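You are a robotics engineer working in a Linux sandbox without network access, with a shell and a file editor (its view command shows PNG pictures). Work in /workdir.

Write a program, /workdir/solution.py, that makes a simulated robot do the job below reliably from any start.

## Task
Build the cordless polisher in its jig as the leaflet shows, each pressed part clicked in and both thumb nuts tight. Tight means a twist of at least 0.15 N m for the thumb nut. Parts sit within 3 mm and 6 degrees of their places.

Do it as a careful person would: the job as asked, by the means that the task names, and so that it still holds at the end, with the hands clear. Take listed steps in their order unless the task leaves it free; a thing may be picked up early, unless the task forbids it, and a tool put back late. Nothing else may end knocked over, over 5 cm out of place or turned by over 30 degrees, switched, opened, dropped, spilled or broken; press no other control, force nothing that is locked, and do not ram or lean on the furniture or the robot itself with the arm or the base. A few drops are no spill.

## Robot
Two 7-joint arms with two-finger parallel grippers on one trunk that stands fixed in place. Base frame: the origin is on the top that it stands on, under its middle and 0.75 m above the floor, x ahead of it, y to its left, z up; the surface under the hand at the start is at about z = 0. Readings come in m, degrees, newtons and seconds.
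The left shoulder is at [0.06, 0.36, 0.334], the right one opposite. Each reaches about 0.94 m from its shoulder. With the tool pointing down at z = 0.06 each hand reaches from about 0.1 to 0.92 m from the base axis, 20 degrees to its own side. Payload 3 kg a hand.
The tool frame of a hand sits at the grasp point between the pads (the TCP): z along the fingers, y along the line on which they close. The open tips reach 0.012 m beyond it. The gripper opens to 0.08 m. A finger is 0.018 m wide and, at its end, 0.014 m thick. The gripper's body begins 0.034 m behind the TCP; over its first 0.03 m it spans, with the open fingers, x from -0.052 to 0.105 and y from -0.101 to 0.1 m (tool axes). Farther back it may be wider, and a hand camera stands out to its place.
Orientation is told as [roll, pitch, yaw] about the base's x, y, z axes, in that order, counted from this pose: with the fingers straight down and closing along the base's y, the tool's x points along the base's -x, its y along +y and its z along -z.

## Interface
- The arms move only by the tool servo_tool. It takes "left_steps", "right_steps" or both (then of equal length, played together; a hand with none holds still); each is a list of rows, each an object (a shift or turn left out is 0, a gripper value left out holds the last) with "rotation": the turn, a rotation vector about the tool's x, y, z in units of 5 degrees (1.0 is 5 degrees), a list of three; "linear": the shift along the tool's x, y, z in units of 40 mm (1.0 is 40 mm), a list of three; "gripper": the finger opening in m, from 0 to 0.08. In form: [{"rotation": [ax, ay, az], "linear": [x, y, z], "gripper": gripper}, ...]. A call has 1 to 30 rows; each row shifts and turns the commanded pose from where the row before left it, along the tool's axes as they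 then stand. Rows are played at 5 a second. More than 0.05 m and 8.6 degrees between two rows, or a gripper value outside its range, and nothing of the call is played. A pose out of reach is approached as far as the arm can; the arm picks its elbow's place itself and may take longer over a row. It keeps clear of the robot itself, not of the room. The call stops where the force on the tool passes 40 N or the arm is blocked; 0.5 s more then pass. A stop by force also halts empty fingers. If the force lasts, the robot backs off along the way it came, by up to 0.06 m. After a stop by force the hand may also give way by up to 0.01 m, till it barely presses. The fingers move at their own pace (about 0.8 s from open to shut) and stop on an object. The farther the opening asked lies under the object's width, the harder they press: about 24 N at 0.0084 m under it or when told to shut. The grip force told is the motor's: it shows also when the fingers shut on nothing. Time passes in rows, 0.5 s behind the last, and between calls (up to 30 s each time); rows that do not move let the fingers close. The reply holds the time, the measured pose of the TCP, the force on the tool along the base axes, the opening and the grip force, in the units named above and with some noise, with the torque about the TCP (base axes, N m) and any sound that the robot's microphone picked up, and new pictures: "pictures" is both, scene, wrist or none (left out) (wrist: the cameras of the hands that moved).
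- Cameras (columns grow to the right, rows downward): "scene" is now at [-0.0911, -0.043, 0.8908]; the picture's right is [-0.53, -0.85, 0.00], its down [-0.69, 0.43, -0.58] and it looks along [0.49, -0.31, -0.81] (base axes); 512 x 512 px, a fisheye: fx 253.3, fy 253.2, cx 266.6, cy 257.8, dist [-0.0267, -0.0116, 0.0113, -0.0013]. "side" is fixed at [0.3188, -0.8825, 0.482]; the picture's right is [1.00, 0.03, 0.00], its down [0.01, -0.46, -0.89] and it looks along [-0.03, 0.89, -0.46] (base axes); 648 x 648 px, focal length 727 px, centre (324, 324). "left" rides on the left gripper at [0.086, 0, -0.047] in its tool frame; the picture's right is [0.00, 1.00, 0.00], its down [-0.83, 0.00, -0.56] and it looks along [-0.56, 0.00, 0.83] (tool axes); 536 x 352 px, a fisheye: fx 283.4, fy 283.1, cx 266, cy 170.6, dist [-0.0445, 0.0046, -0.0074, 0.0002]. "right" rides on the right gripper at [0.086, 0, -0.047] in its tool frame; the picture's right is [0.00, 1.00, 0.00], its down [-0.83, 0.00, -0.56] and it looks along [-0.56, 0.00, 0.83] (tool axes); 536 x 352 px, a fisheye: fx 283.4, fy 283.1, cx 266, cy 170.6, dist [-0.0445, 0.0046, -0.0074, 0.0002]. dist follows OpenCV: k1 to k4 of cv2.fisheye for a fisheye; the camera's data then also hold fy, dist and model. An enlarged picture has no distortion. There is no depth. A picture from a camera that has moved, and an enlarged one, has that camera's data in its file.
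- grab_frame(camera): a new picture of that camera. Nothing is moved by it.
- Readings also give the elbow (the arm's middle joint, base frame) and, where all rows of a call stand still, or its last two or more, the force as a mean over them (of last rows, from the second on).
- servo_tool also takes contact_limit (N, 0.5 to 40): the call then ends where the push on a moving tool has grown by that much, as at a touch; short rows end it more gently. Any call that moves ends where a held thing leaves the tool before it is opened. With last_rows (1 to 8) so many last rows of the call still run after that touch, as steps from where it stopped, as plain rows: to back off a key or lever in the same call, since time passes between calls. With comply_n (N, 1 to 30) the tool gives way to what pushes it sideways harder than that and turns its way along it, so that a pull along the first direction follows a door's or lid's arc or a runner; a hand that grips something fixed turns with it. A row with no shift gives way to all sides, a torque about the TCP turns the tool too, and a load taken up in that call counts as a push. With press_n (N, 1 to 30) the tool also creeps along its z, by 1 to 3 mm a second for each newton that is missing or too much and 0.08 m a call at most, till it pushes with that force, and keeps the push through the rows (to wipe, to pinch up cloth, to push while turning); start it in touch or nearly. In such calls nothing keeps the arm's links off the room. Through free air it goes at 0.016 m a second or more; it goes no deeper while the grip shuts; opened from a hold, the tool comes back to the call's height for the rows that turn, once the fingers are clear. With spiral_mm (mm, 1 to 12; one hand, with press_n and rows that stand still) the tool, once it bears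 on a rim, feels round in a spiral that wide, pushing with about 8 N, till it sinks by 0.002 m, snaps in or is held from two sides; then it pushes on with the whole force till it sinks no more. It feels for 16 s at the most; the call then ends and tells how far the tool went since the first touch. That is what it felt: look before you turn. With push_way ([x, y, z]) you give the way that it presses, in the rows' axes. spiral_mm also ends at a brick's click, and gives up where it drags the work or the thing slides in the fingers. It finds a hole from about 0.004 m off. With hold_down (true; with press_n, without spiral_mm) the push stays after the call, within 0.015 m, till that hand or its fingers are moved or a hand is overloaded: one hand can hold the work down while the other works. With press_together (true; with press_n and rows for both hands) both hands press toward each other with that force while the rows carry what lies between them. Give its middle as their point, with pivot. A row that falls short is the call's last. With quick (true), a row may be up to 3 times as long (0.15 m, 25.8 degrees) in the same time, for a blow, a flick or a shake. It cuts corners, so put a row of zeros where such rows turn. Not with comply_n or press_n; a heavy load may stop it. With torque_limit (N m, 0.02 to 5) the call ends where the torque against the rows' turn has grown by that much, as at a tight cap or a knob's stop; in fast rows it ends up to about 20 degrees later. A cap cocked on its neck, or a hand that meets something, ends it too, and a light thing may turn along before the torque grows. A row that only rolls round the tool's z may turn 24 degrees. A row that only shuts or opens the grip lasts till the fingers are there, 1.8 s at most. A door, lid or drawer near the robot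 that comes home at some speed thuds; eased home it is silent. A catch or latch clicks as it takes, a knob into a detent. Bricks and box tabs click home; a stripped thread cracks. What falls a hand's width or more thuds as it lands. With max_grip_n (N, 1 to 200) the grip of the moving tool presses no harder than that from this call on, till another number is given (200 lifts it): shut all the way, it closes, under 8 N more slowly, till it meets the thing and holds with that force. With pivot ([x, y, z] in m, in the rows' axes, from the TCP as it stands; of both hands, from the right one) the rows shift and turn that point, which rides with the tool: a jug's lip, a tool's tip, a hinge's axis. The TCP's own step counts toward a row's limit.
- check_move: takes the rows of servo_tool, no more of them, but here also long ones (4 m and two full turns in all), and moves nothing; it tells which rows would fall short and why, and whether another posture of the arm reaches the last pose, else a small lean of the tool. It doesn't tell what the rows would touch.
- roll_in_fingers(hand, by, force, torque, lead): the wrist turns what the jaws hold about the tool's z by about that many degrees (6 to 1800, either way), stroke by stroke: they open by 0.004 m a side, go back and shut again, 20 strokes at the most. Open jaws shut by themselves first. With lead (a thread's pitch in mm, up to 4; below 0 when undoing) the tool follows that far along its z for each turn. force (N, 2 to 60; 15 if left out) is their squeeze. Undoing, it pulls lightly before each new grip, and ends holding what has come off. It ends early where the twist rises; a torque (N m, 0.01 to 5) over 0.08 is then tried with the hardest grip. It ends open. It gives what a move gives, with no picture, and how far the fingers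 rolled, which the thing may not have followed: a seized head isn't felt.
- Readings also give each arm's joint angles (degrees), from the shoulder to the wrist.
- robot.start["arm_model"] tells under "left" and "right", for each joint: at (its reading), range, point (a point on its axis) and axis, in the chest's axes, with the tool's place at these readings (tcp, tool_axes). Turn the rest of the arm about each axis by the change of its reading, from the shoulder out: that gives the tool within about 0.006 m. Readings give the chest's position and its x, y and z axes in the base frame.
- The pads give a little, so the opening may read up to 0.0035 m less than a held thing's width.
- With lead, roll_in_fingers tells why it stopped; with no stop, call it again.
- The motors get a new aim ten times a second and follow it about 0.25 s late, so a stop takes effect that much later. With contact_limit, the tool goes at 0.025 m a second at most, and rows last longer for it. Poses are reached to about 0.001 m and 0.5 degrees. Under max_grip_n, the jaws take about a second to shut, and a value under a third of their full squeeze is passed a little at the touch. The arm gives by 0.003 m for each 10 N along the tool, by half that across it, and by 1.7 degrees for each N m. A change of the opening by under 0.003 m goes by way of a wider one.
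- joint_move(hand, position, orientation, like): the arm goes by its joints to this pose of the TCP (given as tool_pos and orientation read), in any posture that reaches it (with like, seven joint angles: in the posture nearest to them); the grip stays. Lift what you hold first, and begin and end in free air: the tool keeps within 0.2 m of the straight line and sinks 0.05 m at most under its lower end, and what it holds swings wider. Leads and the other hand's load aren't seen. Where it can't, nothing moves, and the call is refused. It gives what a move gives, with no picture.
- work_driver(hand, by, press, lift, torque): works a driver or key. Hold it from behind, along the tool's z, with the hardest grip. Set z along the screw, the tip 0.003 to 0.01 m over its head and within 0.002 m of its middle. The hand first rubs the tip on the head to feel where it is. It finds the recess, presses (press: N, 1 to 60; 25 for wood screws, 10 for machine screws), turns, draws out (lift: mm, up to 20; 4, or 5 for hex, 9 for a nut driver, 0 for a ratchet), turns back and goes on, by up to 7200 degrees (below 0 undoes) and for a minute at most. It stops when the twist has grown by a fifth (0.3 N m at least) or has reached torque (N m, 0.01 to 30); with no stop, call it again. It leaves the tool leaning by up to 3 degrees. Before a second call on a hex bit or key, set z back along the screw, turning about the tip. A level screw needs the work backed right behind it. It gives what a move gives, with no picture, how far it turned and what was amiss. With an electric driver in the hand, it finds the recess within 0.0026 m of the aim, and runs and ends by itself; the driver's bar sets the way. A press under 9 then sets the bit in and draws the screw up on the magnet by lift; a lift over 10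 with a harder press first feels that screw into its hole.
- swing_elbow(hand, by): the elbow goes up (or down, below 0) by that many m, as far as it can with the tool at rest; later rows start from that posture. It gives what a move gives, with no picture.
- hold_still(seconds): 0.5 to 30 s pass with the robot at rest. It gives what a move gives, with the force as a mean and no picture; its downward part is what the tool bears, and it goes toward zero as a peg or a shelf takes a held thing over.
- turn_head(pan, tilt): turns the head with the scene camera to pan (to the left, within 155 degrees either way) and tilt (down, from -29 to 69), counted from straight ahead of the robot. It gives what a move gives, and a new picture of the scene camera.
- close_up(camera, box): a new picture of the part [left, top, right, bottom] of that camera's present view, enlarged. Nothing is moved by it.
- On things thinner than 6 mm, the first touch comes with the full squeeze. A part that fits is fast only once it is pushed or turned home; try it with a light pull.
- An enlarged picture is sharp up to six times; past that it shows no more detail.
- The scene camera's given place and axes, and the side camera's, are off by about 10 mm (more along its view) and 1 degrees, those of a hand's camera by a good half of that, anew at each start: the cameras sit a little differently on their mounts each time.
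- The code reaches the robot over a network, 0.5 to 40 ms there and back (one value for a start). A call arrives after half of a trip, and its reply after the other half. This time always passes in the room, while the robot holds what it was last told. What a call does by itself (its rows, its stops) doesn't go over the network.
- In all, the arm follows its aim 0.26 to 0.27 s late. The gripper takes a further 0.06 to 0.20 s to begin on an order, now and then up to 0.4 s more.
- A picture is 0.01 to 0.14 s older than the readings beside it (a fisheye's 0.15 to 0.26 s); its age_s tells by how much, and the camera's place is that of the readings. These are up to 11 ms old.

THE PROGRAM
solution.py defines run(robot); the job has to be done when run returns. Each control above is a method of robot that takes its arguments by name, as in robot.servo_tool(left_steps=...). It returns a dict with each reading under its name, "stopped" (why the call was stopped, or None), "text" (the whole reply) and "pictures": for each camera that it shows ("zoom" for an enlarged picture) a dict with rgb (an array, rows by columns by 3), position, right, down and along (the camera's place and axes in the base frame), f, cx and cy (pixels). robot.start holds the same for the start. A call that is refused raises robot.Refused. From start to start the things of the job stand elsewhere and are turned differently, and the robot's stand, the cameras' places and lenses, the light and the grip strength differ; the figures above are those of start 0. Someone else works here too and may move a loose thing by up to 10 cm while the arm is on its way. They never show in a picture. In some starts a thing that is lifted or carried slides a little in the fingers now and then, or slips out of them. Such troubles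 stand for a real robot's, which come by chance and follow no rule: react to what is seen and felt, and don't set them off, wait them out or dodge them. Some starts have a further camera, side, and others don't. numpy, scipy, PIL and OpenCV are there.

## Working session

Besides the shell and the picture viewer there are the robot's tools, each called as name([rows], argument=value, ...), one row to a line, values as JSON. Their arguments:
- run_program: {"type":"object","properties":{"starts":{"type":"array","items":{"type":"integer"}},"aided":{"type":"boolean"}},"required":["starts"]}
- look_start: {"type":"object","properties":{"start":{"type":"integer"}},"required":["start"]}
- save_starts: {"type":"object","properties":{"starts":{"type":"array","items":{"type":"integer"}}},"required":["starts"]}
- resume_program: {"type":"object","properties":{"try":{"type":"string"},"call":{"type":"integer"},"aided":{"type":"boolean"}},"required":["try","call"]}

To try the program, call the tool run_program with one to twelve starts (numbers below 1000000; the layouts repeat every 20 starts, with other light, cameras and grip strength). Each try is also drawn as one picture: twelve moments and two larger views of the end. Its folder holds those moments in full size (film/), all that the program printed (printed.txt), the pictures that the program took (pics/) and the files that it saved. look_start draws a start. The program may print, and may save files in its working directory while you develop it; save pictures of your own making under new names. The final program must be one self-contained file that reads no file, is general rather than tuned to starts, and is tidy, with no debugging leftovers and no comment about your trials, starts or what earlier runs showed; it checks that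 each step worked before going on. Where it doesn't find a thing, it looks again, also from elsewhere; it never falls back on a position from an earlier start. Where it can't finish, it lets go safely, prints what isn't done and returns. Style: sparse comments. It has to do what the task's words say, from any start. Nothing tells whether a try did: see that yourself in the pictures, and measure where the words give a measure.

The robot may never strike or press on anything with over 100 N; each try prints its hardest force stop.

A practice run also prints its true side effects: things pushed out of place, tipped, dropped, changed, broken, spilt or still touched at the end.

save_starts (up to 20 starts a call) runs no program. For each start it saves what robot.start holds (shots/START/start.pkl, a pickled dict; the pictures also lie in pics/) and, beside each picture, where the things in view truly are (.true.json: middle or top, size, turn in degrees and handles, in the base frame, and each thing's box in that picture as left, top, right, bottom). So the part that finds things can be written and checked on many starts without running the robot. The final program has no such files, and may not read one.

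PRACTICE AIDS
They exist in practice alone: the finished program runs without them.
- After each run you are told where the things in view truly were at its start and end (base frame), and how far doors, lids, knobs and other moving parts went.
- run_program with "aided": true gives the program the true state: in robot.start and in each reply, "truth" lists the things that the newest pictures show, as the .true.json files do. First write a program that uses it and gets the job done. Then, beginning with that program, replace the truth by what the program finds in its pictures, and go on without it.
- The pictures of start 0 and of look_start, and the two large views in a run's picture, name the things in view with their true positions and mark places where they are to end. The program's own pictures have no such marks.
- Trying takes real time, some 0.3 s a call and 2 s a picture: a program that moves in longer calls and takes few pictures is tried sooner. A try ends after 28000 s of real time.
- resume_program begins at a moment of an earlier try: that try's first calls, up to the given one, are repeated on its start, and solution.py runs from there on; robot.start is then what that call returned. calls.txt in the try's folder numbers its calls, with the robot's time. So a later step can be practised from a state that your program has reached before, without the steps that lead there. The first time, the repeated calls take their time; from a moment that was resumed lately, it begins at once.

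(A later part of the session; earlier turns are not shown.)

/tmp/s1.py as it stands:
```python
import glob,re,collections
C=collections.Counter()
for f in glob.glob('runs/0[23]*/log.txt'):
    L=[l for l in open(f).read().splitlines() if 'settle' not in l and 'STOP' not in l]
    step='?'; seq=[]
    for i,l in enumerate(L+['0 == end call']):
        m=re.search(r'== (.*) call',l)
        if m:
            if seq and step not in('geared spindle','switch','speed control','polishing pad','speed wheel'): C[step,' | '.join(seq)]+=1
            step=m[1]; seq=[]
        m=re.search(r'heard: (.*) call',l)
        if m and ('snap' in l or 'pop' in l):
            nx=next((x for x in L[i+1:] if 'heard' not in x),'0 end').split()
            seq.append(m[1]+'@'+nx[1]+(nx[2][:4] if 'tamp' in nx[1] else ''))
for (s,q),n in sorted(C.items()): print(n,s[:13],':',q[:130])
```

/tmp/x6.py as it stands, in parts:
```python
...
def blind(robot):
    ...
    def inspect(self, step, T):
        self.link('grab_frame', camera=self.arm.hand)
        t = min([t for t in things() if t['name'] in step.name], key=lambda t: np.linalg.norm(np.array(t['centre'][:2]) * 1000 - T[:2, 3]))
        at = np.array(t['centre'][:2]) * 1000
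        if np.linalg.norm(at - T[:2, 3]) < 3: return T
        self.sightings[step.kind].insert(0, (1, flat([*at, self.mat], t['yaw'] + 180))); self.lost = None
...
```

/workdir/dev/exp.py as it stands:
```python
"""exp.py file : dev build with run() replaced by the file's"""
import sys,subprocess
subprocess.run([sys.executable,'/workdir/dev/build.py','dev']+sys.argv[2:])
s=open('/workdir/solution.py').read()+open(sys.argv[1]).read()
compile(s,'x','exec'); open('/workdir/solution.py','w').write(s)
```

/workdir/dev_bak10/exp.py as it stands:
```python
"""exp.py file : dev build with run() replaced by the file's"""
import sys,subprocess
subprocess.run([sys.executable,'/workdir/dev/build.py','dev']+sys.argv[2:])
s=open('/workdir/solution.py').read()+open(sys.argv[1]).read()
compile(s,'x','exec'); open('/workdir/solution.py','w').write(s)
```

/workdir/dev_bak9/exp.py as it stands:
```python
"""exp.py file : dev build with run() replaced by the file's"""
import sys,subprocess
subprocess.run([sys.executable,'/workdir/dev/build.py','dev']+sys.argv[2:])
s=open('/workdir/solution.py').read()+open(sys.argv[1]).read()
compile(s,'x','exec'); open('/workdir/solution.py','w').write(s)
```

run_program(starts=[0,1,2,3], aided=true)

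```text
start 0: the program crashed; ended at 159 s after 153 calls; force stops 0; side effects: polisher motor is still touched; picture: runs/045_start0/film.png
truly, at the start (base frame, m): ball bearing middle [0.307, 0.155, 0.012], turned -90.0 degrees; spindle bush middle [0.227, 0.215, 0.012], turned -90.0 degrees; motor middle [0.227, 0.285, 0.017], turned -90.0 degrees; battery pack middle [0.302, 0.355, 0.016], turned -90.0 degrees; top shell middle [0.316, -0.327, 0.018], turned -90.0 degrees; balance ring middle [0.227, 0.355, 0.012], turned -90.0 degrees; geared spindle middle [0.232, 0.155, 0.035], turned -90.0 degrees; speed control middle [0.307, 0.215, 0.028], turned -90.0 degrees; switch middle [0.307, 0.27, 0.028], turned -90.0 degrees; thumb nut middle [0.227, -0.21, 0.012], turned -90.0 degrees; thumb nut middle [0.227, -0.265, 0.012], turned -90.0 degrees; speed wheel middle [0.209, 0.06, 0.012], turned -90.0 degrees; power button middle [0.209, -0.12, 0.012], turned -90.0 degrees; backing plate middle [0.23, -0.345, 0.02], turned -90.0 degrees; polishing pad middle [0.23, -0.43, 0.017], turned -90.0 degrees; white helmet right vent slider middle [0.702, -0.182, 0.246], slid to -0.0 (shut 0.0, open 0.009)
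truly, at the end (base frame, m): ball bearing middle [0.272, 0.08, 0.016], turned 43.0 degrees; spindle bush middle [0.272, 0.08, 0.032], turned -156.0 degrees; motor middle [0.273, 0.033, 0.028], turned -90.0 degrees; battery pack middle [0.302, 0.355, 0.016], turned -90.0 degrees; top shell middle [0.316, -0.327, 0.018], turned -90.0 degrees; balance ring middle [0.227, 0.355, 0.012], turned -90.0 degrees; geared spindle middle [0.272, 0.08, 0.039], turned -121.0 degrees; speed control middle [0.307, 0.215, 0.028], turned -90.0 degrees; switch middle [0.307, 0.27, 0.028], turned -90.0 degrees; thumb nut middle [0.227, -0.21, 0.012], turned -90.0 degrees; thumb nut middle [0.227, -0.265, 0.012], turned -90.0 degrees; speed wheel middle [0.209, 0.06, 0.012], turned -90.0 degrees; power button middle [0.209, -0.12, 0.012], turned -90.0 degrees; backing plate middle [0.23, -0.345, 0.02], turned -90.0 degrees; polishing pad middle [0.23, -0.43, 0.017], turned -90.0 degrees; polisher housing middle [0.272, -0.03, 0.03], turned -90.0 degrees
truly, parts that move: white helmet right vent slider slides from 0 (shut) to 9 (open) mm: -0 at the start, -0 to -0 on the way, -0 at the end
Traceback (most recent call last):
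  File "solution.py", line 1811, in build
    self.insert(step, seat)
    ~~~~~~~~~~~^^^^^^^^^^^^
  File "solution.py", line 1690, in insert
    self.enter(step, seat, trust)
    ~~~~~~~~~~^^^^^^^^^^^^^^^^^^^
  File "solution.py", line 1672, in enter
    raise Missed(f'the {step.name} did not go in')
<run_path>.Missed: the motor did not go in

During handling of the above exception, another exception occurred:

Traceback (most recent call last):
  File "solution.py", line 2084, in run
    for i in range(10): do(job, i)
                        ~~^^^^^^^^
  File "solution.py", line 2029, in do
    log('==', STEPS[i].name, DEV.count); job.build(STEPS[i]); job.secure()
                                         ~~~~~~~~~^^^^^^^^^^
  File "solution.py", line 1816, in build
    self.insert(step, seat, trust=1)
    ~~~~~~~~~~~^^^^^^^^^^^^^^^^^^^^^
  File "solution.py", line 1690, in insert
    self.enter(step, seat, trust)
    ~~~~~~~~~~^^^^^^^^^^^^^^^^^^^
  File "solution.py", line 1672, in enter
    raise Missed(f'the {step.name} did not go in')
<run_path>.Missed: the motor did not go in

start 1: the program crashed; ended at 157 s after 148 calls; force stops 0; side effects: polisher motor is still touched; picture: runs/045_start1/film.png
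truly, at the start (base frame, m): ball bearing middle [0.307, 0.155, 0.012], turned -90.0 degrees; spindle bush middle [0.227, 0.215, 0.012], turned -90.0 degrees; motor middle [0.227, 0.285, 0.017], turned -90.0 degrees; battery pack middle [0.302, 0.355, 0.016], turned -90.0 degrees; top shell middle [0.316, -0.327, 0.018], turned -90.0 degrees; balance ring middle [0.227, 0.355, 0.012], turned -90.0 degrees; geared spindle middle [0.232, 0.155, 0.035], turned -90.0 degrees; speed control middle [0.307, 0.215, 0.028], turned -90.0 degrees; switch middle [0.307, 0.27, 0.028], turned -90.0 degrees; thumb nut middle [0.227, -0.21, 0.012], turned -90.0 degrees; thumb nut middle [0.227, -0.265, 0.012], turned -90.0 degrees; speed wheel middle [0.209, 0.06, 0.012], turned -90.0 degrees; power button middle [0.209, -0.12, 0.012], turned -90.0 degrees; backing plate middle [0.23, -0.345, 0.02], turned -90.0 degrees; polishing pad middle [0.23, -0.43, 0.017], turned -90.0 degrees; white helmet right vent slider middle [0.702, -0.182, 0.246], slid to -0.0 (shut 0.0, open 0.009)
truly, at the end (base frame, m): ball bearing middle [0.272, 0.08, 0.016], turned 45.0 degrees; spindle bush middle [0.273, 0.08, 0.032], turned -155.0 degrees; motor middle [0.273, 0.033, 0.028], turned -90.0 degrees; battery pack middle [0.302, 0.355, 0.016], turned -90.0 degrees; top shell middle [0.316, -0.327, 0.018], turned -90.0 degrees; balance ring middle [0.227, 0.355, 0.012], turned -90.0 degrees; geared spindle middle [0.272, 0.08, 0.039], turned -120.0 degrees; speed control middle [0.307, 0.215, 0.028], turned -90.0 degrees; switch middle [0.307, 0.27, 0.028], turned -90.0 degrees; thumb nut middle [0.227, -0.21, 0.012], turned -90.0 degrees; thumb nut middle [0.227, -0.265, 0.012], turned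 -90.0 degrees; speed wheel middle [0.209, 0.06, 0.012], turned -90.0 degrees; power button middle [0.209, -0.12, 0.012], turned -90.0 degrees; backing plate middle [0.23, -0.345, 0.02], turned -90.0 degrees; polishing pad middle [0.23, -0.43, 0.017], turned -90.0 degrees; polisher housing middle [0.272, -0.03, 0.03], turned -90.0 degrees
truly, parts that move: white helmet right vent slider slides from 0 (shut) to 9 (open) mm: -0 at the start, -0 to -0 on the way, -0 at the end
Traceback (most recent call last):
  File "solution.py", line 1811, in build
    self.insert(step, seat)
    ~~~~~~~~~~~^^^^^^^^^^^^
  File "solution.py", line 1690, in insert
    self.enter(step, seat, trust)
    ~~~~~~~~~~^^^^^^^^^^^^^^^^^^^
  File "solution.py", line 1672, in enter
    raise Missed(f'the {step.name} did not go in')
<run_path>.Missed: the motor did not go in

During handling of the above exception, another exception occurred:

Traceback (most recent call last):
  File "solution.py", line 2084, in run
    for i in range(10): do(job, i)
                        ~~^^^^^^^^
  File "solution.py", line 2029, in do
    log('==', STEPS[i].name, DEV.count); job.build(STEPS[i]); job.secure()
                                         ~~~~~~~~~^^^^^^^^^^
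  File "solution.py", line 1816, in build
    self.insert(step, seat, trust=1)
    ~~~~~~~~~~~^^^^^^^^^^^^^^^^^^^^^
  File "solution.py", line 1690, in insert
    self.enter(step, seat, trust)
    ~~~~~~~~~~^^^^^^^^^^^^^^^^^^^
  File "solution.py", line 1672, in enter
    raise Missed(f'the {step.name} did not go in')
<run_path>.Missed: the motor did not go in

start 2: the program crashed; ended at 151 s after 151 calls; force stops 0; side effects: polisher motor is still touched; picture: runs/045_start2/film.png
truly, at the start (base frame, m): ball bearing middle [0.307, 0.155, 0.012], turned -90.0 degrees; spindle bush middle [0.227, 0.215, 0.012], turned -90.0 degrees; motor middle [0.227, 0.285, 0.017], turned -90.0 degrees; battery pack middle [0.302, 0.355, 0.016], turned -90.0 degrees; top shell middle [0.316, -0.327, 0.018], turned -90.0 degrees; balance ring middle [0.227, 0.355, 0.012], turned -90.0 degrees; geared spindle middle [0.232, 0.155, 0.035], turned -90.0 degrees; speed control middle [0.307, 0.215, 0.028], turned -90.0 degrees; switch middle [0.307, 0.27, 0.028], turned -90.0 degrees; thumb nut middle [0.227, -0.21, 0.012], turned -90.0 degrees; thumb nut middle [0.227, -0.265, 0.012], turned -90.0 degrees; speed wheel middle [0.209, 0.06, 0.012], turned -90.0 degrees; power button middle [0.209, -0.12, 0.012], turned -90.0 degrees; backing plate middle [0.23, -0.345, 0.02], turned -90.0 degrees; polishing pad middle [0.23, -0.43, 0.017], turned -90.0 degrees; white helmet right vent slider middle [0.702, -0.182, 0.246], slid to -0.0 (shut 0.0, open 0.009)
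truly, at the end (base frame, m): ball bearing middle [0.272, 0.079, 0.016], turned 45.0 degrees; spindle bush middle [0.272, 0.08, 0.032], turned -152.0 degrees; motor middle [0.273, 0.033, 0.028], turned -90.0 degrees; battery pack middle [0.302, 0.355, 0.016], turned -90.0 degrees; top shell middle [0.316, -0.327, 0.018], turned -90.0 degrees; balance ring middle [0.227, 0.355, 0.012], turned -90.0 degrees; geared spindle middle [0.272, 0.08, 0.039], turned -120.0 degrees; speed control middle [0.307, 0.215, 0.028], turned -90.0 degrees; switch middle [0.307, 0.27, 0.028], turned -90.0 degrees; thumb nut middle [0.227, -0.21, 0.012], turned -90.0 degrees; thumb nut middle [0.227, -0.265, 0.012], turned -90.0 degrees; speed wheel middle [0.209, 0.06, 0.012], turned -90.0 degrees; power button middle [0.209, -0.12, 0.012], turned -90.0 degrees; backing plate middle [0.23, -0.345, 0.02], turned -90.0 degrees; polishing pad middle [0.23, -0.43, 0.017], turned -90.0 degrees; polisher housing middle [0.272, -0.03, 0.03], turned -90.0 degrees
truly, parts that move: white helmet right vent slider slides from 0 (shut) to 9 (open) mm: -0 at the start, -0 to -0 on the way, -0 at the end
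Traceback (most recent call last):
  File "solution.py", line 1811, in build
    self.insert(step, seat)
    ~~~~~~~~~~~^^^^^^^^^^^^
  File "solution.py", line 1690, in insert
    self.enter(step, seat, trust)
    ~~~~~~~~~~^^^^^^^^^^^^^^^^^^^
  File "solution.py", line 1672, in enter
    raise Missed(f'the {step.name} did not go in')
<run_path>.Missed: the motor did not go in

During handling of the above exception, another exception occurred:

Traceback (most recent call last):
  File "solution.py", line 2084, in run
    for i in range(10): do(job, i)
                        ~~^^^^^^^^
  File "solution.py", line 2029, in do
    log('==', STEPS[i].name, DEV.count); job.build(STEPS[i]); job.secure()
                                         ~~~~~~~~~^^^^^^^^^^
  File "solution.py", line 1816, in build
    self.insert(step, seat, trust=1)
    ~~~~~~~~~~~^^^^^^^^^^^^^^^^^^^^^
  File "solution.py", line 1690, in insert
    self.enter(step, seat, trust)
    ~~~~~~~~~~^^^^^^^^^^^^^^^^^^^
  File "solution.py", line 1672, in enter
    raise Missed(f'the {step.name} did not go in')
<run_path>.Missed: the motor did not go in

start 3: the program crashed; ended at 171 s after 162 calls; force stops 0; side effects: polisher motor is still touched; picture: runs/045_start3/film.png
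truly, at the start (base frame, m): ball bearing middle [0.307, 0.155, 0.012], turned -90.0 degrees; spindle bush middle [0.227, 0.215, 0.012], turned -90.0 degrees; motor middle [0.227, 0.285, 0.017], turned -90.0 degrees; battery pack middle [0.302, 0.355, 0.016], turned -90.0 degrees; top shell middle [0.316, -0.327, 0.018], turned -90.0 degrees; balance ring middle [0.227, 0.355, 0.012], turned -90.0 degrees; geared spindle middle [0.232, 0.155, 0.035], turned -90.0 degrees; speed control middle [0.307, 0.215, 0.028], turned -90.0 degrees; switch middle [0.307, 0.27, 0.028], turned -90.0 degrees; thumb nut middle [0.227, -0.21, 0.012], turned -90.0 degrees; thumb nut middle [0.227, -0.265, 0.012], turned -90.0 degrees; speed wheel middle [0.209, 0.06, 0.012], turned -90.0 degrees; power button middle [0.209, -0.12, 0.012], turned -90.0 degrees; backing plate middle [0.23, -0.345, 0.02], turned -90.0 degrees; polishing pad middle [0.23, -0.43, 0.017], turned -90.0 degrees; white helmet right vent slider middle [0.702, -0.182, 0.246], slid to -0.0 (shut 0.0, open 0.009)
truly, at the end (base frame, m): ball bearing middle [0.272, 0.08, 0.016], turned 46.0 degrees; spindle bush middle [0.272, 0.08, 0.032], turned -156.0 degrees; motor middle [0.274, 0.033, 0.027], turned -90.0 degrees; battery pack middle [0.302, 0.355, 0.016], turned -90.0 degrees; top shell middle [0.316, -0.327, 0.018], turned -90.0 degrees; balance ring middle [0.227, 0.355, 0.012], turned -90.0 degrees; geared spindle middle [0.272, 0.08, 0.039], turned -121.0 degrees; speed control middle [0.307, 0.215, 0.028], turned -90.0 degrees; switch middle [0.307, 0.27, 0.028], turned -90.0 degrees; thumb nut middle [0.227, -0.21, 0.012], turned -90.0 degrees; thumb nut middle [0.227, -0.265, 0.012], turned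 -90.0 degrees; speed wheel middle [0.209, 0.06, 0.012], turned -90.0 degrees; power button middle [0.209, -0.12, 0.012], turned -90.0 degrees; backing plate middle [0.23, -0.345, 0.02], turned -90.0 degrees; polishing pad middle [0.23, -0.43, 0.017], turned -90.0 degrees; polisher housing middle [0.272, -0.03, 0.03], turned -90.0 degrees
truly, parts that move: white helmet right vent slider slides from 0 (shut) to 9 (open) mm: -0 at the start, -0 to -0 on the way, -0 at the end
Traceback (most recent call last):
  File "solution.py", line 1811, in build
    self.insert(step, seat)
    ~~~~~~~~~~~^^^^^^^^^^^^
  File "solution.py", line 1690, in insert
    self.enter(step, seat, trust)
    ~~~~~~~~~~^^^^^^^^^^^^^^^^^^^
  File "solution.py", line 1672, in enter
    raise Missed(f'the {step.name} did not go in')
<run_path>.Missed: the motor did not go in

During handling of the above exception, another exception occurred:

Traceback (most recent call last):
  File "solution.py", line 2084, in run
    for i in range(10): do(job, i)
                        ~~^^^^^^^^
  File "solution.py", line 2029, in do
    log('==', STEPS[i].name, DEV.count); job.build(STEPS[i]); job.secure()
                                         ~~~~~~~~~^^^^^^^^^^
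  File "solution.py", line 1816, in build
    self.insert(step, seat, trust=1)
    ~~~~~~~~~~~^^^^^^^^^^^^^^^^^^^^^
  File "solution.py", line 1690, in insert
    self.enter(step, seat, trust)
    ~~~~~~~~~~^^^^^^^^^^^^^^^^^^^
  File "solution.py", line 1672, in enter
    raise Missed(f'the {step.name} did not go in')
<run_path>.Missed: the motor did not go in
```

```bash
cd /workdir; grep -h -A12 "== top shell" runs/039_start7[4-6]/log.txt | grep inspect; grep -h -A12 "== motor" runs/039_start7[4-6]/log.txt | grep inspect;  grep -h -A12 "== battery" runs/039_start7[4-6]/log.txt | grep inspect; grep -h studs runs/039_start7[4-6]/log.txt
```

```text
 336    inspect [(0.89, '[ 316.08 -327.      6.1 ] 89.94', 'TRUE-off [-0.08  0.   -0.1 ] yaw -90.0 tilt 0')] [0.89 0.89]
 359    inspect [(0.86, '[ 315.9  -327.45    6.  ] 89.99', 'TRUE-off [ 0.1   0.45 -0.  ] yaw -90.0 tilt 0')] [0.85 0.85]
 419    inspect [(0.83, '[ 315.73 -327.64    5.9 ] 90.01', 'TRUE-off [0.27 0.64 0.1 ] yaw -90.0 tilt 0')] [0.83 0.83]
 208    inspect [(0.88, '[227.24 280.42   6.1 ] 90.02', 'TRUE-off [-0.24 -0.42 -0.  ] yaw -90.0 tilt 0')] [0.87 0.52]
 234    inspect [(0.82, '[227.39 279.96   6.  ] 90.20', 'TRUE-off [-0.37  0.04  0.1 ] yaw -90.0 tilt 0')] [0.82 0.48]
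 202    inspect [(0.87, '[227.2  280.33   5.9 ] 90.00', 'TRUE-off [-0.2  -0.33  0.2 ] yaw -90.0 tilt 0')] [0.87 0.53]
 293    inspect [(0.97, '[302.1  355.53   6.1 ] 90.16', 'TRUE-off [-0.1  -0.53 -0.  ] yaw -90.0 tilt 0')] [0.97 0.57]
 318    inspect [(0.86, '[302.25 354.79   6.  ] 90.13', 'TRUE-off [-0.25  0.21  0.1 ] yaw -90.0 tilt 0')] [0.73 0.73]
 376    inspect [(0.98, '[302.   355.27   5.9 ] 90.11', 'TRUE-off [ 0.   -0.27  0.2 ] yaw -90.0 tilt 0')] [0.98 0.55]
 333    studs [271.7  -30.35   6.1 ] 89.83 155.1
 357    studs [271.82 -29.69   6.  ] 89.74 154.8
 417    studs [272.34 -30.06   5.9 ] 90.00 155.3
```

```bash
cd /workdir; sed -i "s/at = np.array(t\['centre'\]\[:2\]) \* 1000$/at = np.array(t['centre'][:2]) * 1000 - (step.kind == 'motor') * 5 * rot('z', t['yaw'] + 180)[:2, 0]/" /tmp/x6.py /tmp/x5.py /tmp/xc.py; grep -n "at = np" /tmp/x6.py; python dev/exp.py /tmp/x6.py
```

```text
61:        at = np.array(t['centre'][:2]) * 1000 - (step.kind == 'motor') * 5 * rot('z', t['yaw'] + 180)[:2, 0]
```

run_program(starts=[0,1,2,3], aided=true)

```text
start 0: the program crashed; ended at 152 s after 143 calls; force stops 0; side effects: polisher motor is still touched; picture: runs/046_start0/film.png
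truly, at the start (base frame, m): ball bearing middle [0.307, 0.155, 0.012], turned -90.0 degrees; spindle bush middle [0.227, 0.215, 0.012], turned -90.0 degrees; motor middle [0.227, 0.285, 0.017], turned -90.0 degrees; battery pack middle [0.302, 0.355, 0.016], turned -90.0 degrees; top shell middle [0.316, -0.327, 0.018], turned -90.0 degrees; balance ring middle [0.227, 0.355, 0.012], turned -90.0 degrees; geared spindle middle [0.232, 0.155, 0.035], turned -90.0 degrees; speed control middle [0.307, 0.215, 0.028], turned -90.0 degrees; switch middle [0.307, 0.27, 0.028], turned -90.0 degrees; thumb nut middle [0.227, -0.21, 0.012], turned -90.0 degrees; thumb nut middle [0.227, -0.265, 0.012], turned -90.0 degrees; speed wheel middle [0.209, 0.06, 0.012], turned -90.0 degrees; power button middle [0.209, -0.12, 0.012], turned -90.0 degrees; backing plate middle [0.23, -0.345, 0.02], turned -90.0 degrees; polishing pad middle [0.23, -0.43, 0.017], turned -90.0 degrees; white helmet right vent slider middle [0.702, -0.182, 0.246], slid to -0.0 (shut 0.0, open 0.009)
truly, at the end (base frame, m): ball bearing middle [0.272, 0.081, 0.016], turned -115.0 degrees; spindle bush middle [0.279, 0.045, 0.021], turned 177.0 degrees; motor middle [0.273, 0.036, 0.04], turned -90.0 degrees; battery pack middle [0.302, 0.355, 0.016], turned -90.0 degrees; top shell middle [0.316, -0.327, 0.018], turned -90.0 degrees; balance ring middle [0.227, 0.355, 0.012], turned -90.0 degrees; geared spindle middle [0.279, 0.044, 0.021], turned 175.0 degrees; speed control middle [0.307, 0.215, 0.028], turned -90.0 degrees; switch middle [0.307, 0.27, 0.028], turned -90.0 degrees; thumb nut middle [0.227, -0.21, 0.012], turned -90.0 degrees; thumb nut middle [0.227, -0.265, 0.012], turned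 -90.0 degrees; speed wheel middle [0.209, 0.06, 0.012], turned -90.0 degrees; power button middle [0.209, -0.12, 0.012], turned -90.0 degrees; backing plate middle [0.23, -0.345, 0.02], turned -90.0 degrees; polishing pad middle [0.23, -0.43, 0.017], turned -90.0 degrees; polisher housing middle [0.272, -0.029, 0.03], turned -90.0 degrees
truly, parts that move: white helmet right vent slider slides from 0 (shut) to 9 (open) mm: -0 at the start, -0 to -0 on the way, -0 at the end
Traceback (most recent call last):
  File "solution.py", line 1811, in build
    self.insert(step, seat)
    ~~~~~~~~~~~^^^^^^^^^^^^
  File "solution.py", line 1690, in insert
    self.enter(step, seat, trust)
    ~~~~~~~~~~^^^^^^^^^^^^^^^^^^^
  File "solution.py", line 1672, in enter
    raise Missed(f'the {step.name} did not go in')
<run_path>.Missed: the motor did not go in

During handling of the above exception, another exception occurred:

Traceback (most recent call last):
  File "solution.py", line 2084, in run
    for i in range(10): do(job, i)
                        ~~^^^^^^^^
  File "solution.py", line 2029, in do
    log('==', STEPS[i].name, DEV.count); job.build(STEPS[i]); job.secure()
                                         ~~~~~~~~~^^^^^^^^^^
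  File "solution.py", line 1816, in build
    self.insert(step, seat, trust=1)
    ~~~~~~~~~~~^^^^^^^^^^^^^^^^^^^^^
  File "solution.py", line 1690, in insert
    self.enter(step, seat, trust)
    ~~~~~~~~~~^^^^^^^^^^^^^^^^^^^
  File "solution.py", line 1672, in enter
    raise Missed(f'the {step.name} did not go in')
<run_path>.Missed: the motor did not go in

start 1: the program crashed; ended at 378 s after 270 calls; force stops 0; side effects: none; picture: runs/046_start1/film.png
truly, at the start (base frame, m): ball bearing middle [0.307, 0.155, 0.012], turned -90.0 degrees; spindle bush middle [0.227, 0.215, 0.012], turned -90.0 degrees; motor middle [0.227, 0.285, 0.017], turned -90.0 degrees; battery pack middle [0.302, 0.355, 0.016], turned -90.0 degrees; top shell middle [0.316, -0.327, 0.018], turned -90.0 degrees; balance ring middle [0.227, 0.355, 0.012], turned -90.0 degrees; geared spindle middle [0.232, 0.155, 0.035], turned -90.0 degrees; speed control middle [0.307, 0.215, 0.028], turned -90.0 degrees; switch middle [0.307, 0.27, 0.028], turned -90.0 degrees; thumb nut middle [0.227, -0.21, 0.012], turned -90.0 degrees; thumb nut middle [0.227, -0.265, 0.012], turned -90.0 degrees; speed wheel middle [0.209, 0.06, 0.012], turned -90.0 degrees; power button middle [0.209, -0.12, 0.012], turned -90.0 degrees; backing plate middle [0.23, -0.345, 0.02], turned -90.0 degrees; polishing pad middle [0.23, -0.43, 0.017], turned -90.0 degrees; white helmet right vent slider middle [0.702, -0.182, 0.246], slid to -0.0 (shut 0.0, open 0.009)
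truly, at the end (base frame, m): ball bearing middle [0.273, 0.08, 0.016], turned 48.0 degrees; spindle bush middle [0.272, 0.08, 0.032], turned -155.0 degrees; motor middle [0.273, 0.037, 0.021], turned -90.0 degrees; battery pack middle [0.272, -0.108, 0.02], turned -90.0 degrees; top shell middle [0.272, -0.03, 0.031], turned -90.0 degrees; balance ring middle [0.227, 0.355, 0.012], turned -90.0 degrees; geared spindle middle [0.273, 0.08, 0.039], turned -120.0 degrees; speed control middle [0.272, -0.03, 0.032], turned -90.0 degrees; switch middle [0.272, -0.057, 0.032], turned -90.0 degrees; thumb nut middle [0.272, 0.001, 0.049], turned 51.0 degrees; thumb nut middle [0.288, -0.246, 0.012], turned -103.0 degrees; speed wheel middle [0.209, 0.06, 0.012], turned -90.0 degrees; power button middle [0.209, -0.12, 0.012], turned -90.0 degrees; backing plate middle [0.23, -0.345, 0.02], turned -90.0 degrees; polishing pad middle [0.23, -0.43, 0.017], turned -90.0 degrees; polisher housing middle [0.272, -0.03, 0.03], turned -90.0 degrees
truly, parts that move: white helmet right vent slider slides from 0 (shut) to 9 (open) mm: -0 at the start, -0 to -0 on the way, -0 at the end
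Traceback (most recent call last):
ValueError: not enough values to unpack (expected 2, got 0)

During handling of the above exception, another exception occurred:

Traceback (most recent call last):
  File "solution.py", line 2084, in run
    for i in range(10): do(job, i)
                        ~~^^^^^^^^
  File "solution.py", line 2029, in do
    log('==', STEPS[i].name, DEV.count); job.build(STEPS[i]); job.secure()
                                         ~~~~~~~~~^^^^^^^^^^
  File "solution.py", line 1811, in build
    self.insert(step, seat)
    ~~~~~~~~~~~^^^^^^^^^^^^
  File "solution.py", line 1690, in insert
    self.enter(step, seat, trust)
    ~~~~~~~~~~^^^^^^^^^^^^^^^^^^^
  File "solution.py", line 1652, in enter
    self.carry(step, self.holding_at(step, seat, step.entry + 13))
                     ~~~~~~~~~~~~~~~^^^^^^^^^^^^^^^^^^^^^^^^^^^^^
  File "solution.py", line 1633, in holding_at
    return at_height(seat, self.mat) @ flat([*shift, height]) @ np.linalg.inv(self.held)
                                                                ~~~~~~~~~~~~~^^^^^^^^^^^
numpy.linalg.LinAlgError: 0-dimensional array given. Array must be at least two-dimensional

start 2: the program crashed; ended at 235 s after 186 calls; force stops 0; side effects: polisher battery is still touched; picture: runs/046_start2/film.png
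truly, at the start (base frame, m): ball bearing middle [0.307, 0.155, 0.012], turned -90.0 degrees; spindle bush middle [0.227, 0.215, 0.012], turned -90.0 degrees; motor middle [0.227, 0.285, 0.017], turned -90.0 degrees; battery pack middle [0.302, 0.355, 0.016], turned -90.0 degrees; top shell middle [0.316, -0.327, 0.018], turned -90.0 degrees; balance ring middle [0.227, 0.355, 0.012], turned -90.0 degrees; geared spindle middle [0.232, 0.155, 0.035], turned -90.0 degrees; speed control middle [0.307, 0.215, 0.028], turned -90.0 degrees; switch middle [0.307, 0.27, 0.028], turned -90.0 degrees; thumb nut middle [0.227, -0.21, 0.012], turned -90.0 degrees; thumb nut middle [0.227, -0.265, 0.012], turned -90.0 degrees; speed wheel middle [0.209, 0.06, 0.012], turned -90.0 degrees; power button middle [0.209, -0.12, 0.012], turned -90.0 degrees; backing plate middle [0.23, -0.345, 0.02], turned -90.0 degrees; polishing pad middle [0.23, -0.43, 0.017], turned -90.0 degrees; white helmet right vent slider middle [0.702, -0.182, 0.246], slid to -0.0 (shut 0.0, open 0.009)
truly, at the end (base frame, m): ball bearing middle [0.272, 0.08, 0.016], turned 45.0 degrees; spindle bush middle [0.272, 0.08, 0.032], turned -155.0 degrees; motor middle [0.271, 0.038, 0.021], turned -90.0 degrees; battery pack middle [0.273, -0.108, 0.02], turned -89.0 degrees; top shell middle [0.316, -0.327, 0.018], turned -90.0 degrees; balance ring middle [0.227, 0.355, 0.012], turned -90.0 degrees; geared spindle middle [0.272, 0.08, 0.039], turned -120.0 degrees; speed control middle [0.272, -0.03, 0.032], turned -90.0 degrees; switch middle [0.272, -0.057, 0.032], turned -90.0 degrees; thumb nut middle [0.227, -0.21, 0.012], turned -90.0 degrees; thumb nut middle [0.227, -0.265, 0.012], turned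 -90.0 degrees; speed wheel middle [0.209, 0.06, 0.012], turned -90.0 degrees; power button middle [0.209, -0.12, 0.012], turned -90.0 degrees; backing plate middle [0.23, -0.345, 0.02], turned -90.0 degrees; polishing pad middle [0.23, -0.43, 0.017], turned -90.0 degrees; polisher housing middle [0.272, -0.03, 0.03], turned -90.0 degrees
truly, parts that move: white helmet right vent slider slides from 0 (shut) to 9 (open) mm: -0 at the start, -0 to -0 on the way, -0 at the end
Traceback (most recent call last):
  File "solution.py", line 1811, in build
    self.insert(step, seat)
    ~~~~~~~~~~~^^^^^^^^^^^^
  File "solution.py", line 1692, in insert
    self.push_home(step)
    ~~~~~~~~~~~~~~^^^^^^
  File "solution.py", line 1682, in push_home
    raise Missed(f'the {step.name} stuck on its way in')
<run_path>.Missed: the battery pack stuck on its way in

During handling of the above exception, another exception occurred:

Traceback (most recent call last):
  File "solution.py", line 2084, in run
    for i in range(10): do(job, i)
                        ~~^^^^^^^^
  File "solution.py", line 2029, in do
    log('==', STEPS[i].name, DEV.count); job.build(STEPS[i]); job.secure()
                                         ~~~~~~~~~^^^^^^^^^^
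  File "solution.py", line 1816, in build
    self.insert(step, seat, trust=1)
    ~~~~~~~~~~~^^^^^^^^^^^^^^^^^^^^^
  File "solution.py", line 1690, in insert
    self.enter(step, seat, trust)
    ~~~~~~~~~~^^^^^^^^^^^^^^^^^^^
  File "solution.py", line 1672, in enter
    raise Missed(f'the {step.name} did not go in')
<run_path>.Missed: the battery pack did not go in

start 3: the program ran to its end; ended at 761 s after 627 calls; force stops 0; side effects: none; picture: runs/046_start3/film.png
truly, at the start (base frame, m): ball bearing middle [0.307, 0.155, 0.012], turned -90.0 degrees; spindle bush middle [0.227, 0.215, 0.012], turned -90.0 degrees; motor middle [0.227, 0.285, 0.017], turned -90.0 degrees; battery pack middle [0.302, 0.355, 0.016], turned -90.0 degrees; top shell middle [0.316, -0.327, 0.018], turned -90.0 degrees; balance ring middle [0.227, 0.355, 0.012], turned -90.0 degrees; geared spindle middle [0.232, 0.155, 0.035], turned -90.0 degrees; speed control middle [0.307, 0.215, 0.028], turned -90.0 degrees; switch middle [0.307, 0.27, 0.028], turned -90.0 degrees; thumb nut middle [0.227, -0.21, 0.012], turned -90.0 degrees; thumb nut middle [0.227, -0.265, 0.012], turned -90.0 degrees; speed wheel middle [0.209, 0.06, 0.012], turned -90.0 degrees; power button middle [0.209, -0.12, 0.012], turned -90.0 degrees; backing plate middle [0.23, -0.345, 0.02], turned -90.0 degrees; polishing pad middle [0.23, -0.43, 0.017], turned -90.0 degrees; white helmet right vent slider middle [0.702, -0.182, 0.246], slid to -0.0 (shut 0.0, open 0.009)
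truly, at the end (base frame, m): ball bearing middle [0.273, 0.079, 0.016], turned 44.0 degrees; spindle bush middle [0.273, 0.079, 0.032], turned -155.0 degrees; motor middle [0.273, 0.037, 0.021], turned -90.0 degrees; battery pack middle [0.272, -0.109, 0.02], turned -90.0 degrees; top shell middle [0.272, -0.031, 0.031], turned -90.0 degrees; balance ring middle [0.273, 0.079, 0.049], turned -133.0 degrees; geared spindle middle [0.273, 0.079, 0.039], turned -121.0 degrees; speed control middle [0.273, -0.031, 0.032], turned -90.0 degrees; switch middle [0.272, -0.058, 0.032], turned -90.0 degrees; thumb nut middle [0.273, 0.0, 0.049], turned 49.0 degrees; thumb nut middle [0.272, -0.155, 0.049], turned 39.0 degrees; speed wheel middle [0.198, 0.053, 0.012], turned -52.0 degrees; power button middle [0.272, -0.058, 0.051], turned -13.0 degrees; backing plate middle [0.179, 0.074, 0.016], turned 127.0 degrees; polishing pad middle [0.273, 0.079, 0.072], turned -31.0 degrees; polisher housing middle [0.273, -0.031, 0.03], turned -90.0 degrees
truly, parts that move: white helmet right vent slider slides from 0 (shut) to 9 (open) mm: -0 at the start, -0 to -0 on the way, -0 at the end
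```

```bash
cd /workdir; for k in 0 1 2 3; do echo "--- $k"; sed -n '/== second thumb/,$p' runs/046_start$k/log.txt | grep -v -E "settle|stroke|roll|carry|plan |grip \[|STOP|\*\*\*|entry|seat" | cut -c1-200; done
```

```text
--- 0
--- 1
 342 == second thumb nut 245
 352 repick the fingers did not close on the second thumb nut
 368 repick no way was found to take the second thumb nut
 377 repick no way was found to take the second thumb nut
--- 2
--- 3
 345 == second thumb nut 250
 351    SHORT [-1.8  4.1  0.5] [ 65.   33.8  10.7 106.3  -9.4  40.5 -39.1] ['t: 351.2']
 471 ENTRY -1.4 False ['pop']
 474 RECLICK ['snap']
 478 ENTRY -1.4 False []
 480 OPEN [] {' button': [272.0, -58.0, 52.0, 0]}
 487 TAP button 0 2.2/-0.2 1.3/0.4['snap'] up []
 493 REGRIP 45 16.2 [] {'switch': [273.0, -57.0, 32.0, 0], ' button': [273.0, -57.0, 51.0, 0]}
 494   up 1.2 [-1.9  0.   0.2] [-0.01  0.01 -0.02] ['pop']
 496   up 2.2 [ 0.7 -0.8  0.2] [0.   0.03 0.01] 
 497   up 3.1 [-0.5 -1.1  0.2] [ 0.03  0.   -0.03] 
 499   up 4.6 [-0.1  1.1 -0.5] [ 0.05  0.01 -0.04] 
 500   up 4.6 [-0.1  0.9  0.3] [ 0.06 -0.02 -0.02] 
 501   up 5.9 [-0.1  0.2  0.4] [ 0.   -0.02  0.  ] 
 502   tilt 2 6.3 [ 0.2 -0.6  0.3] [ 0.03 -0.02  0.  ] 
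 504   tilt 4 6.8 [0.2 2.1 1.8] [ 0.07 -0.04  0.02] 
 505   tilt 6 6.9 [0.3 1.3 0.9] [0.03 0.04 0.03] 
 506   tilt 8 6.7 [ 0.6  1.2 -1. ] [ 0.04 -0.09  0.02] 
 507   tilt 10 6.7 [-0.9  0.7 -0.2] [ 0.05 -0.06  0.  ] 
 508   up 7.0 [-0.5  0.5 -3.1] [ 0.05 -0.08  0.04] 
 509   back 8.2 [-0.3 -0.2 -0.4] [ 0.   -0.01 -0.02] 
 510   lift 9.4 [-1.2 -0.1 -4.1] [-0.03 -0.03  0.05] 
 512   lift 10.5 [ 0.1  0.  -3.5] [-0.03 -0.03  0.01] 
 513   lift 12.9 [ 0.7  1.2 -4.9] [-0.03 -0.03 -0.02] 
 513 LIFTED {'p shell': [271.0, -30.0, 34.0, 1], 'switch': [272.0, -57.0, 44.0, 1], ' button': [272.0, -57.0, 63.0, 1]}
 515   down 3.4 [-1.2 -0.5  0. ] [-0.02 -0.01 -0.03] 
 518   open 19.7 [ 0.3 -1.1  0.7] [ 0.01  0.01 -0.02] 
 518 == balance ring 358
 557    pretamp spindle
 559    tamp spindle 17 0.2 [-0.7  0.2  1.2]
 564    pretamp speed
 566    tamp speed 17 0.2 [-0.7 -1.7  4.7]
 570    pretamp button
 572    tamp button 17 -0.3 [-1.   0.2  4.2]
 606 ENTRY -0.2 True []
 608 OPEN [] {'g plate': [183.0, 75.0, 18.0, 153]}
 631 TAP plate 5 -2.0/0.0 -2.0/0.0 -2.9/0.2 -3.2/0.3 up []
 638 REGRIP 90 6.8 [] {'spindle': [272.0, 79.0, 39.0, 0], 'g plate': [179.0, 74.0, 16.0, 158], 'ing pad': [230.0, -430.0, 17.0, 0]}
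 640   up 1.0 [-0.3 -1.  -0.7] [-0.04 -0.01  0.02] ['pop']
 641   up 1.4 [-1.6  0.3 -3.3] [-0.01  0.04  0.02] 
 642   tilt 2 1.7 [-0.7 -0.8 -4.2] [0.04 0.   0.02] 
 643   tilt 4 1.5 [ 1.2  0.5 -3.2] [ 0.06  0.   -0.01] 
 644   tilt 6 1.7 [ 0.3  0.1 -4. ] [ 0.06 -0.01  0.  ] 
 646   tilt 8 1.9 [ 0.7 -0.4 -3.9] [0.09 0.   0.  ] 
 647   tilt 10 1.7 [ 0.5 -1.4 -4.4] [0.05 0.01 0.  ] ['snap']
 648 TROUBLE stopped in row 1 (left hand): the held thing left the tool; the commanded pose is now the measured one
 680 ENTRY 0.0 False []
 683 OPEN [] {'ing pad': [273.0, 79.0, 72.0, 0]}
 705 TAP pad 8 -0.0/0.2 -0.9/0.2 -0.9/-1.5 -1.0/0.3 up []
 715 REGRIP 90 0.0 [] {'spindle': [273.0, 79.0, 39.0, 0], 'g plate': [179.0, 74.0, 16.0, 158], 'ing pad': [273.0, 79.0, 72.0, 0]}
 716   up 0.8 [-0.1  0.9 -0.1] [ 0.01 -0.01 -0.03] 
 718   up 1.9 [ 0.2  0.  -0.1] [0.02 0.01 0.01] 
 719   up 2.8 [ 0.7 -0.3 -0.2] [ 0.01 -0.01 -0.02] 
 720   up 4.5 [-0.5 -0.7  0.9] [0.   0.02 0.02] 
 722   up 5.5 [ 0.6 -0.1  0. ] [-0.03 -0.01  0.03] 
 723   up 6.3 [ 0.8 -0.5 -0.2] [-0.02 -0.01  0.01] 
 724   tilt 2 7.0 [ 0.2 -0.1  0.1] [-0.01  0.   -0.03] 
 725   tilt 4 7.1 [0.  0.1 0.2] [0.   0.02 0.  ] 
 726   tilt 6 7.2 [ 0.3  0.2 -0.5] [-0.01  0.   -0.01] 
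 728   tilt 8 6.1 [-0.2  0.   0.5] [0.   0.02 0.  ] 
 729   tilt 10 5.9 [-0.2  0.   0.7] [0.01 0.   0.  ] 
 730   up 7.6 [ 0.1 -0.1 -0.3] [-0.01 -0.01  0.02] 
 731   back 7.2 [0.4 0.5 0.7] [-0.01 -0.04 -0.01] 
 732   lift 9.2 [-0.1  0.1 -0.3] [0.05 0.   0.01] 
 734   lift 11.4 [-0.6  0.2  0.5] [0.01 0.01 0.02] 
 735   lift 13.1 [-1.  -0.1 -0.5] [-0.02  0.    0.03] 
 735 LIFTED {'p shell': [272.0, -31.0, 31.0, 0], 'spindle': [273.0, 79.0, 39.0, 0], 'g plate': [179.0, 74.0, 16.0, 158], 'ing pad': [273.0, 79.0, 72.0, 0]}
 737   down 2.7 [0.5 0.6 0.1] [ 0.01  0.04 -0.05] 
 740   open 24.9 [-0.2 -0.1  0.3] [0.04 0.01 0.01] 
 761 TAP pad 8 -2.2/0.0 -2.2/0.8 -3.4/0.6 -4.4/-0.6 up []
```

```bash
cd /workdir; python /tmp/s1.py | sort -rn | head -40; for k in 74 75 76 77; do echo -- $k; sed -n '/PULL before/,$p' runs/039_start$k/log.txt | grep -E "PULL|\*\*\*" | cut -c1-330; done; grep -h "\*\*\*" runs/046_start3/log.txt | tail -12
```

```text
29 power button : snap, pop@seat
24 balance ring : pop@seat | snap@tampspin
22 power button : pop@entry | snap@seat
21 balance ring : pop@entry | snap@tampspin
20 spindle bush : pop@seat | snap@seat
19 top shell : pop@entry | snap@tampspin
16 backing plate : snap, pop@seat
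16 backing plate : pop@entry | snap@seat
15 backing plate : pop@seat | snap@seat
11 top shell : pop@seat | snap@tampspin
9 spindle bush : pop@entry | snap@seat
7 backing plate : pop@entry | snap@SPIRAL
5 power button : pop@seat | snap@seat
4 second thumb  : pop@TRIAL | snap@TRIAL | pop@TRIAL | snap@TRIAL | pop@TRIAL | snap@TRIAL
4 backing plate : snap, pop@SPIRAL
3 top shell : pop@entry | snap@pretampspin
3 spindle bush : pop@entry | snap@SPIRAL
3 power button : pop@entry | snap@SPIRAL
3 power button : pop, snap@seat
3 power button : pop, snap@SPIRAL
3 balance ring : pop@entry | snap@pretampspin
3 balance ring : pop@SPIRAL | snap@tampspin
2 top shell : pop@seat
2 second thumb  : pop@TRIAL | snap@TRIAL | pop@TRIAL | snap@TRIAL | pop@TRIAL | snap@TRIAL | pop@TRIAL | snap@TRIAL | pop@TRIAL | snap@TRIAL
2 second thumb  : pop@TRIAL | snap@TRIAL | pop@TRIAL | snap@TRIAL
2 second thumb  : pop@TRIAL | snap@TRIAL
2 balance ring : pop@SPIRAL | snap@pretampspin
1 top shell : pop@placed | snap@tampspin
1 top shell : pop@entry
1 top shell : pop@SPIRAL | snap@tampspin
1 spindle bush : pop@seat | snap@tampspin
1 spindle bush : pop@seat | snap@seat | pop@pretampspin
1 spindle bush : pop@seat | snap@placed
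1 spindle bush : pop@entry | snap@tampspin
1 second thumb  : pop@TRIAL | snap@TRIAL | pop@TRIAL | snap@TRIAL | pop@TRIAL | snap@TRIAL | pop@TRIAL | snap@TRIAL
1 power button : snap, pop@seat | snap@tampspin
1 power button : snap, pop@SPIRAL
1 power button : pop@seat | snap@tampbutt
1 power button : pop@DROP
1 motor : pop@SPIRAL
-- 74
 825 PULL before {'earing': 16.0, 'e bush': 32.0, 'motor': 21.0, 'y pack': 20.0, ' shell': 31.0, 'e ring': 49.0, 'pindle': 39.0, 'ontrol': 32.0, 'switch': 32.0, 'mb nut': 49.0, ' wheel': 50.0, 'button': 50.0, ' plate': 70.0, 'ng pad': 88.0, 'ousing': 30.0}
 832 PULL button grip 15.7 25.1 [-0.4 -0.3 -0.5]
 846 PULL button 1.4:2.1 1.4:0.3 2.2:-1.2 3.3:-0.5 4.4:0.3 5.1:0.5 5.1:-0.3 5.8:-0.2 7.0:-0.2 8.0:-0.8  {'earing': 16.0, 'e bush': 32.0, 'motor': 21.0, 'y pack': 20.0, ' shell': 31.0, 'e ring': 49.0, 'pindle': 39.0, 'ontrol': 32.0, 'switch': 39.0, 'mb nut': 49.0, ' wheel': 50.0, 'button': 58.0, ' plate': 70.0, 'ng pad': 88.0, 'o
 862 PULL wheel grip 14.7 24.4 [-0.2  1.3  0.3]
 866    *** heard: pop call 664
 866 PULL wheel 0.0:0.5 1.0:-1.0 POP {'earing': 16.0, 'e bush': 32.0, 'motor': 21.0, 'y pack': 20.0, ' shell': 31.0, 'e ring': 49.0, 'pindle': 39.0, 'ontrol': 32.0, 'switch': 33.0, 'mb nut': 49.0, ' wheel': 52.0, 'button': 52.0, ' plate': 70.0, 'ng pad': 88.0, 'ousing': 30.0}
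 878 PULL pad grip 53.699999999999996 20.5 [ 0.3 -0.1  0.7]
 892 PULL pad 1.2:1.7 1.2:1.7 1.6:-3.4 3.4:-4.0 3.3:-3.3 4.0:-3.7 4.5:-3.6 5.3:-4.7 6.2:-3.2 6.2:-3.3  {'earing': 20.0, 'e bush': 38.0, 'motor': 25.0, 'y pack': 21.0, ' shell': 34.0, 'e ring': 54.0, 'pindle': 45.0, 'ontrol': 34.0, 'switch': 35.0, 'mb nut': 49.0, ' wheel': 54.0, 'button': 54.0, ' plate': 76.0, 'ng pad': 95.0, 'ou
-- 75
 878 PULL before {'earing': 16.0, 'e bush': 32.0, 'motor': 21.0, 'y pack': 20.0, ' shell': 31.0, 'e ring': 49.0, 'pindle': 39.0, 'ontrol': 32.0, 'switch': 31.0, 'mb nut': 49.0, ' wheel': 50.0, 'button': 50.0, ' plate': 70.0, 'ng pad': 88.0, 'ousing': 30.0}
 889 PULL button grip 15.9 13.9 [-0.5  0.6 -0.1]
 902 PULL button 0.0:0.2 1.4:0.6 2.0:0.5 2.0:-0.4 3.2:0.6 4.3:0.2 4.3:-0.1 5.1:-0.1 6.0:-0.3 7.0:0.1  {'earing': 16.0, 'e bush': 32.0, 'motor': 21.0, 'y pack': 20.0, ' shell': 31.0, 'e ring': 49.0, 'pindle': 39.0, 'ontrol': 32.0, 'switch': 38.0, 'mb nut': 49.0, ' wheel': 50.0, 'button': 57.0, ' plate': 70.0, 'ng pad': 88.0, 'ous
 916 PULL wheel grip 15.2 13.9 [-0.3  0.4  1.1]
 922    *** heard: pop call 693
 922 PULL wheel 0.6:-1.2 0.6:-1.6 1.6:0.3 POP {'earing': 16.0, 'e bush': 32.0, 'motor': 21.0, 'y pack': 20.0, ' shell': 31.0, 'e ring': 49.0, 'pindle': 39.0, 'ontrol': 32.0, 'switch': 33.0, 'mb nut': 49.0, ' wheel': 52.0, 'button': 52.0, ' plate': 70.0, 'ng pad': 88.0, 'ousing': 30.0}
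 935 PULL pad grip 54.4 14.2 [-0.2  0.3 -0.6]
 949 PULL pad 1.0:1.9 1.0:1.7 1.7:-3.5 2.4:-3.3 3.6:-4.5 4.1:-3.3 4.5:-4.2 4.9:-3.5 6.3:-4.1 6.8:-3.5  {'earing': 21.0, 'e bush': 39.0, 'motor': 26.0, 'y pack': 21.0, ' shell': 34.0, 'e ring': 54.0, 'pindle': 46.0, 'ontrol': 35.0, 'switch': 35.0, 'mb nut': 49.0, ' wheel': 54.0, 'button': 54.0, ' plate': 77.0, 'ng pad': 95.0, 'ou
-- 76
 989 PULL before {'earing': 16.0, 'e bush': 32.0, 'motor': 21.0, 'y pack': 20.0, ' shell': 31.0, 'e ring': 49.0, 'pindle': 39.0, 'ontrol': 32.0, 'switch': 32.0, 'mb nut': 49.0, ' wheel': 50.0, 'button': 50.0, ' plate': 70.0, 'ng pad': 88.0, 'ousing': 30.0}
1002 PULL button grip 16.2 20.7 [ 0.  -0.2  0.3]
1016 PULL button 0.0:-0.1 1.3:1.0 1.3:1.2 2.2:0.1 3.1:0.4 4.0:0.1 4.9:-0.1 4.9:0.2 5.9:-0.5 6.7:-0.4  {'earing': 16.0, 'e bush': 32.0, 'motor': 21.0, 'y pack': 20.0, ' shell': 31.0, 'e ring': 49.0, 'pindle': 39.0, 'ontrol': 32.0, 'switch': 38.0, 'mb nut': 49.0, ' wheel': 50.0, 'button': 57.0, ' plate': 70.0, 'ng pad': 88.0, 'ous
1030 PULL wheel grip 14.5 19.8 [-1.   3.3  1.1]
1032    *** heard: pop call 731
1032 PULL wheel 0.0:0.3 2.0:0.7 POP {'earing': 16.0, 'e bush': 32.0, 'motor': 21.0, 'y pack': 20.0, ' shell': 31.0, 'e ring': 49.0, 'pindle': 39.0, 'ontrol': 32.0, 'switch': 33.0, 'mb nut': 49.0, ' wheel': 52.0, 'button': 52.0, ' plate': 70.0, 'ng pad': 88.0, 'ousing': 30.0}
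1047 PULL pad grip 53.8 20.7 [0.4 0.6 1.2]
1060 PULL pad 1.5:1.8 1.6:1.0 1.6:1.1 2.0:-2.9 2.5:-3.8 3.4:-3.6 3.8:-3.1 5.5:-3.8 6.0:-4.5 7.3:-4.3  {'earing': 21.0, 'e bush': 39.0, 'motor': 26.0, 'y pack': 21.0, ' shell': 34.0, 'e ring': 55.0, 'pindle': 46.0, 'ontrol': 35.0, 'switch': 35.0, 'mb nut': 49.0, ' wheel': 55.0, 'button': 54.0, ' plate': 77.0, 'ng pad': 95.0, 'ous
-- 77
 968 PULL before {'earing': 16.0, 'e bush': 32.0, 'motor': 21.0, 'y pack': 20.0, ' shell': 31.0, 'e ring': 49.0, 'pindle': 39.0, 'ontrol': 32.0, 'switch': 32.0, 'mb nut': 49.0, ' wheel': 50.0, 'button': 50.0, ' plate': 70.0, 'ng pad': 88.0, 'ousing': 30.0}
 979 PULL button grip 16.2 24.1 [ 0.4 -0.2 -0.6]
 992 PULL button 1.2:0.8 1.2:1.6 1.2:0.9 2.2:0.4 3.2:0.7 3.2:0.6 3.9:-0.2 4.8:0.1 5.8:-0.9 6.7:-0.7  {'earing': 16.0, 'e bush': 32.0, 'motor': 21.0, 'y pack': 20.0, ' shell': 31.0, 'e ring': 49.0, 'pindle': 39.0, 'ontrol': 32.0, 'switch': 38.0, 'mb nut': 49.0, ' wheel': 50.0, 'button': 57.0, ' plate': 70.0, 'ng pad': 88.0, 'ousi
1002 PULL wheel grip 15.0 23.6 [-0.4 -1.   0.3]
1008    *** heard: pop call 736
1008 PULL wheel 0.6:-1.8 0.9:-1.4 3.0:-0.6 POP {'earing': 16.0, 'e bush': 32.0, 'motor': 21.0, 'y pack': 20.0, ' shell': 31.0, 'e ring': 49.0, 'pindle': 39.0, 'ontrol': 32.0, 'switch': 33.0, 'mb nut': 49.0, ' wheel': 53.0, 'button': 52.0, ' plate': 70.0, 'ng pad': 88.0, 'ousing': 30.0}
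1021 PULL pad grip 54.0 19.7 [-0.9  0.8  2.3]
1034 PULL pad 0.4:1.2 0.8:-2.8 0.9:-3.7 2.1:-3.1 2.5:-2.9 3.0:-2.7 4.0:-3.3 4.3:-3.8 5.6:-3.5 5.6:-3.2  {'earing': 20.0, 'e bush': 38.0, 'motor': 25.0, 'y pack': 21.0, ' shell': 34.0, 'e ring': 54.0, 'pindle': 45.0, 'ontrol': 34.0, 'switch': 35.0, 'mb nut': 49.0, ' wheel': 54.0, 'button': 54.0, ' plate': 76.0, 'ng pad': 95.0, 'o
  63    *** heard: snap call 48
 152    *** heard: snap call 136
 175    *** heard: snap call 156
 471    *** heard: pop call 317
 474    *** heard: snap call 320
 486    *** heard: snap call 331
 494    *** heard: pop call 339
 550    *** heard: pop call 395
 557    *** heard: snap call 400
 640    *** heard: pop call 477
 647    *** heard: snap call 483
```

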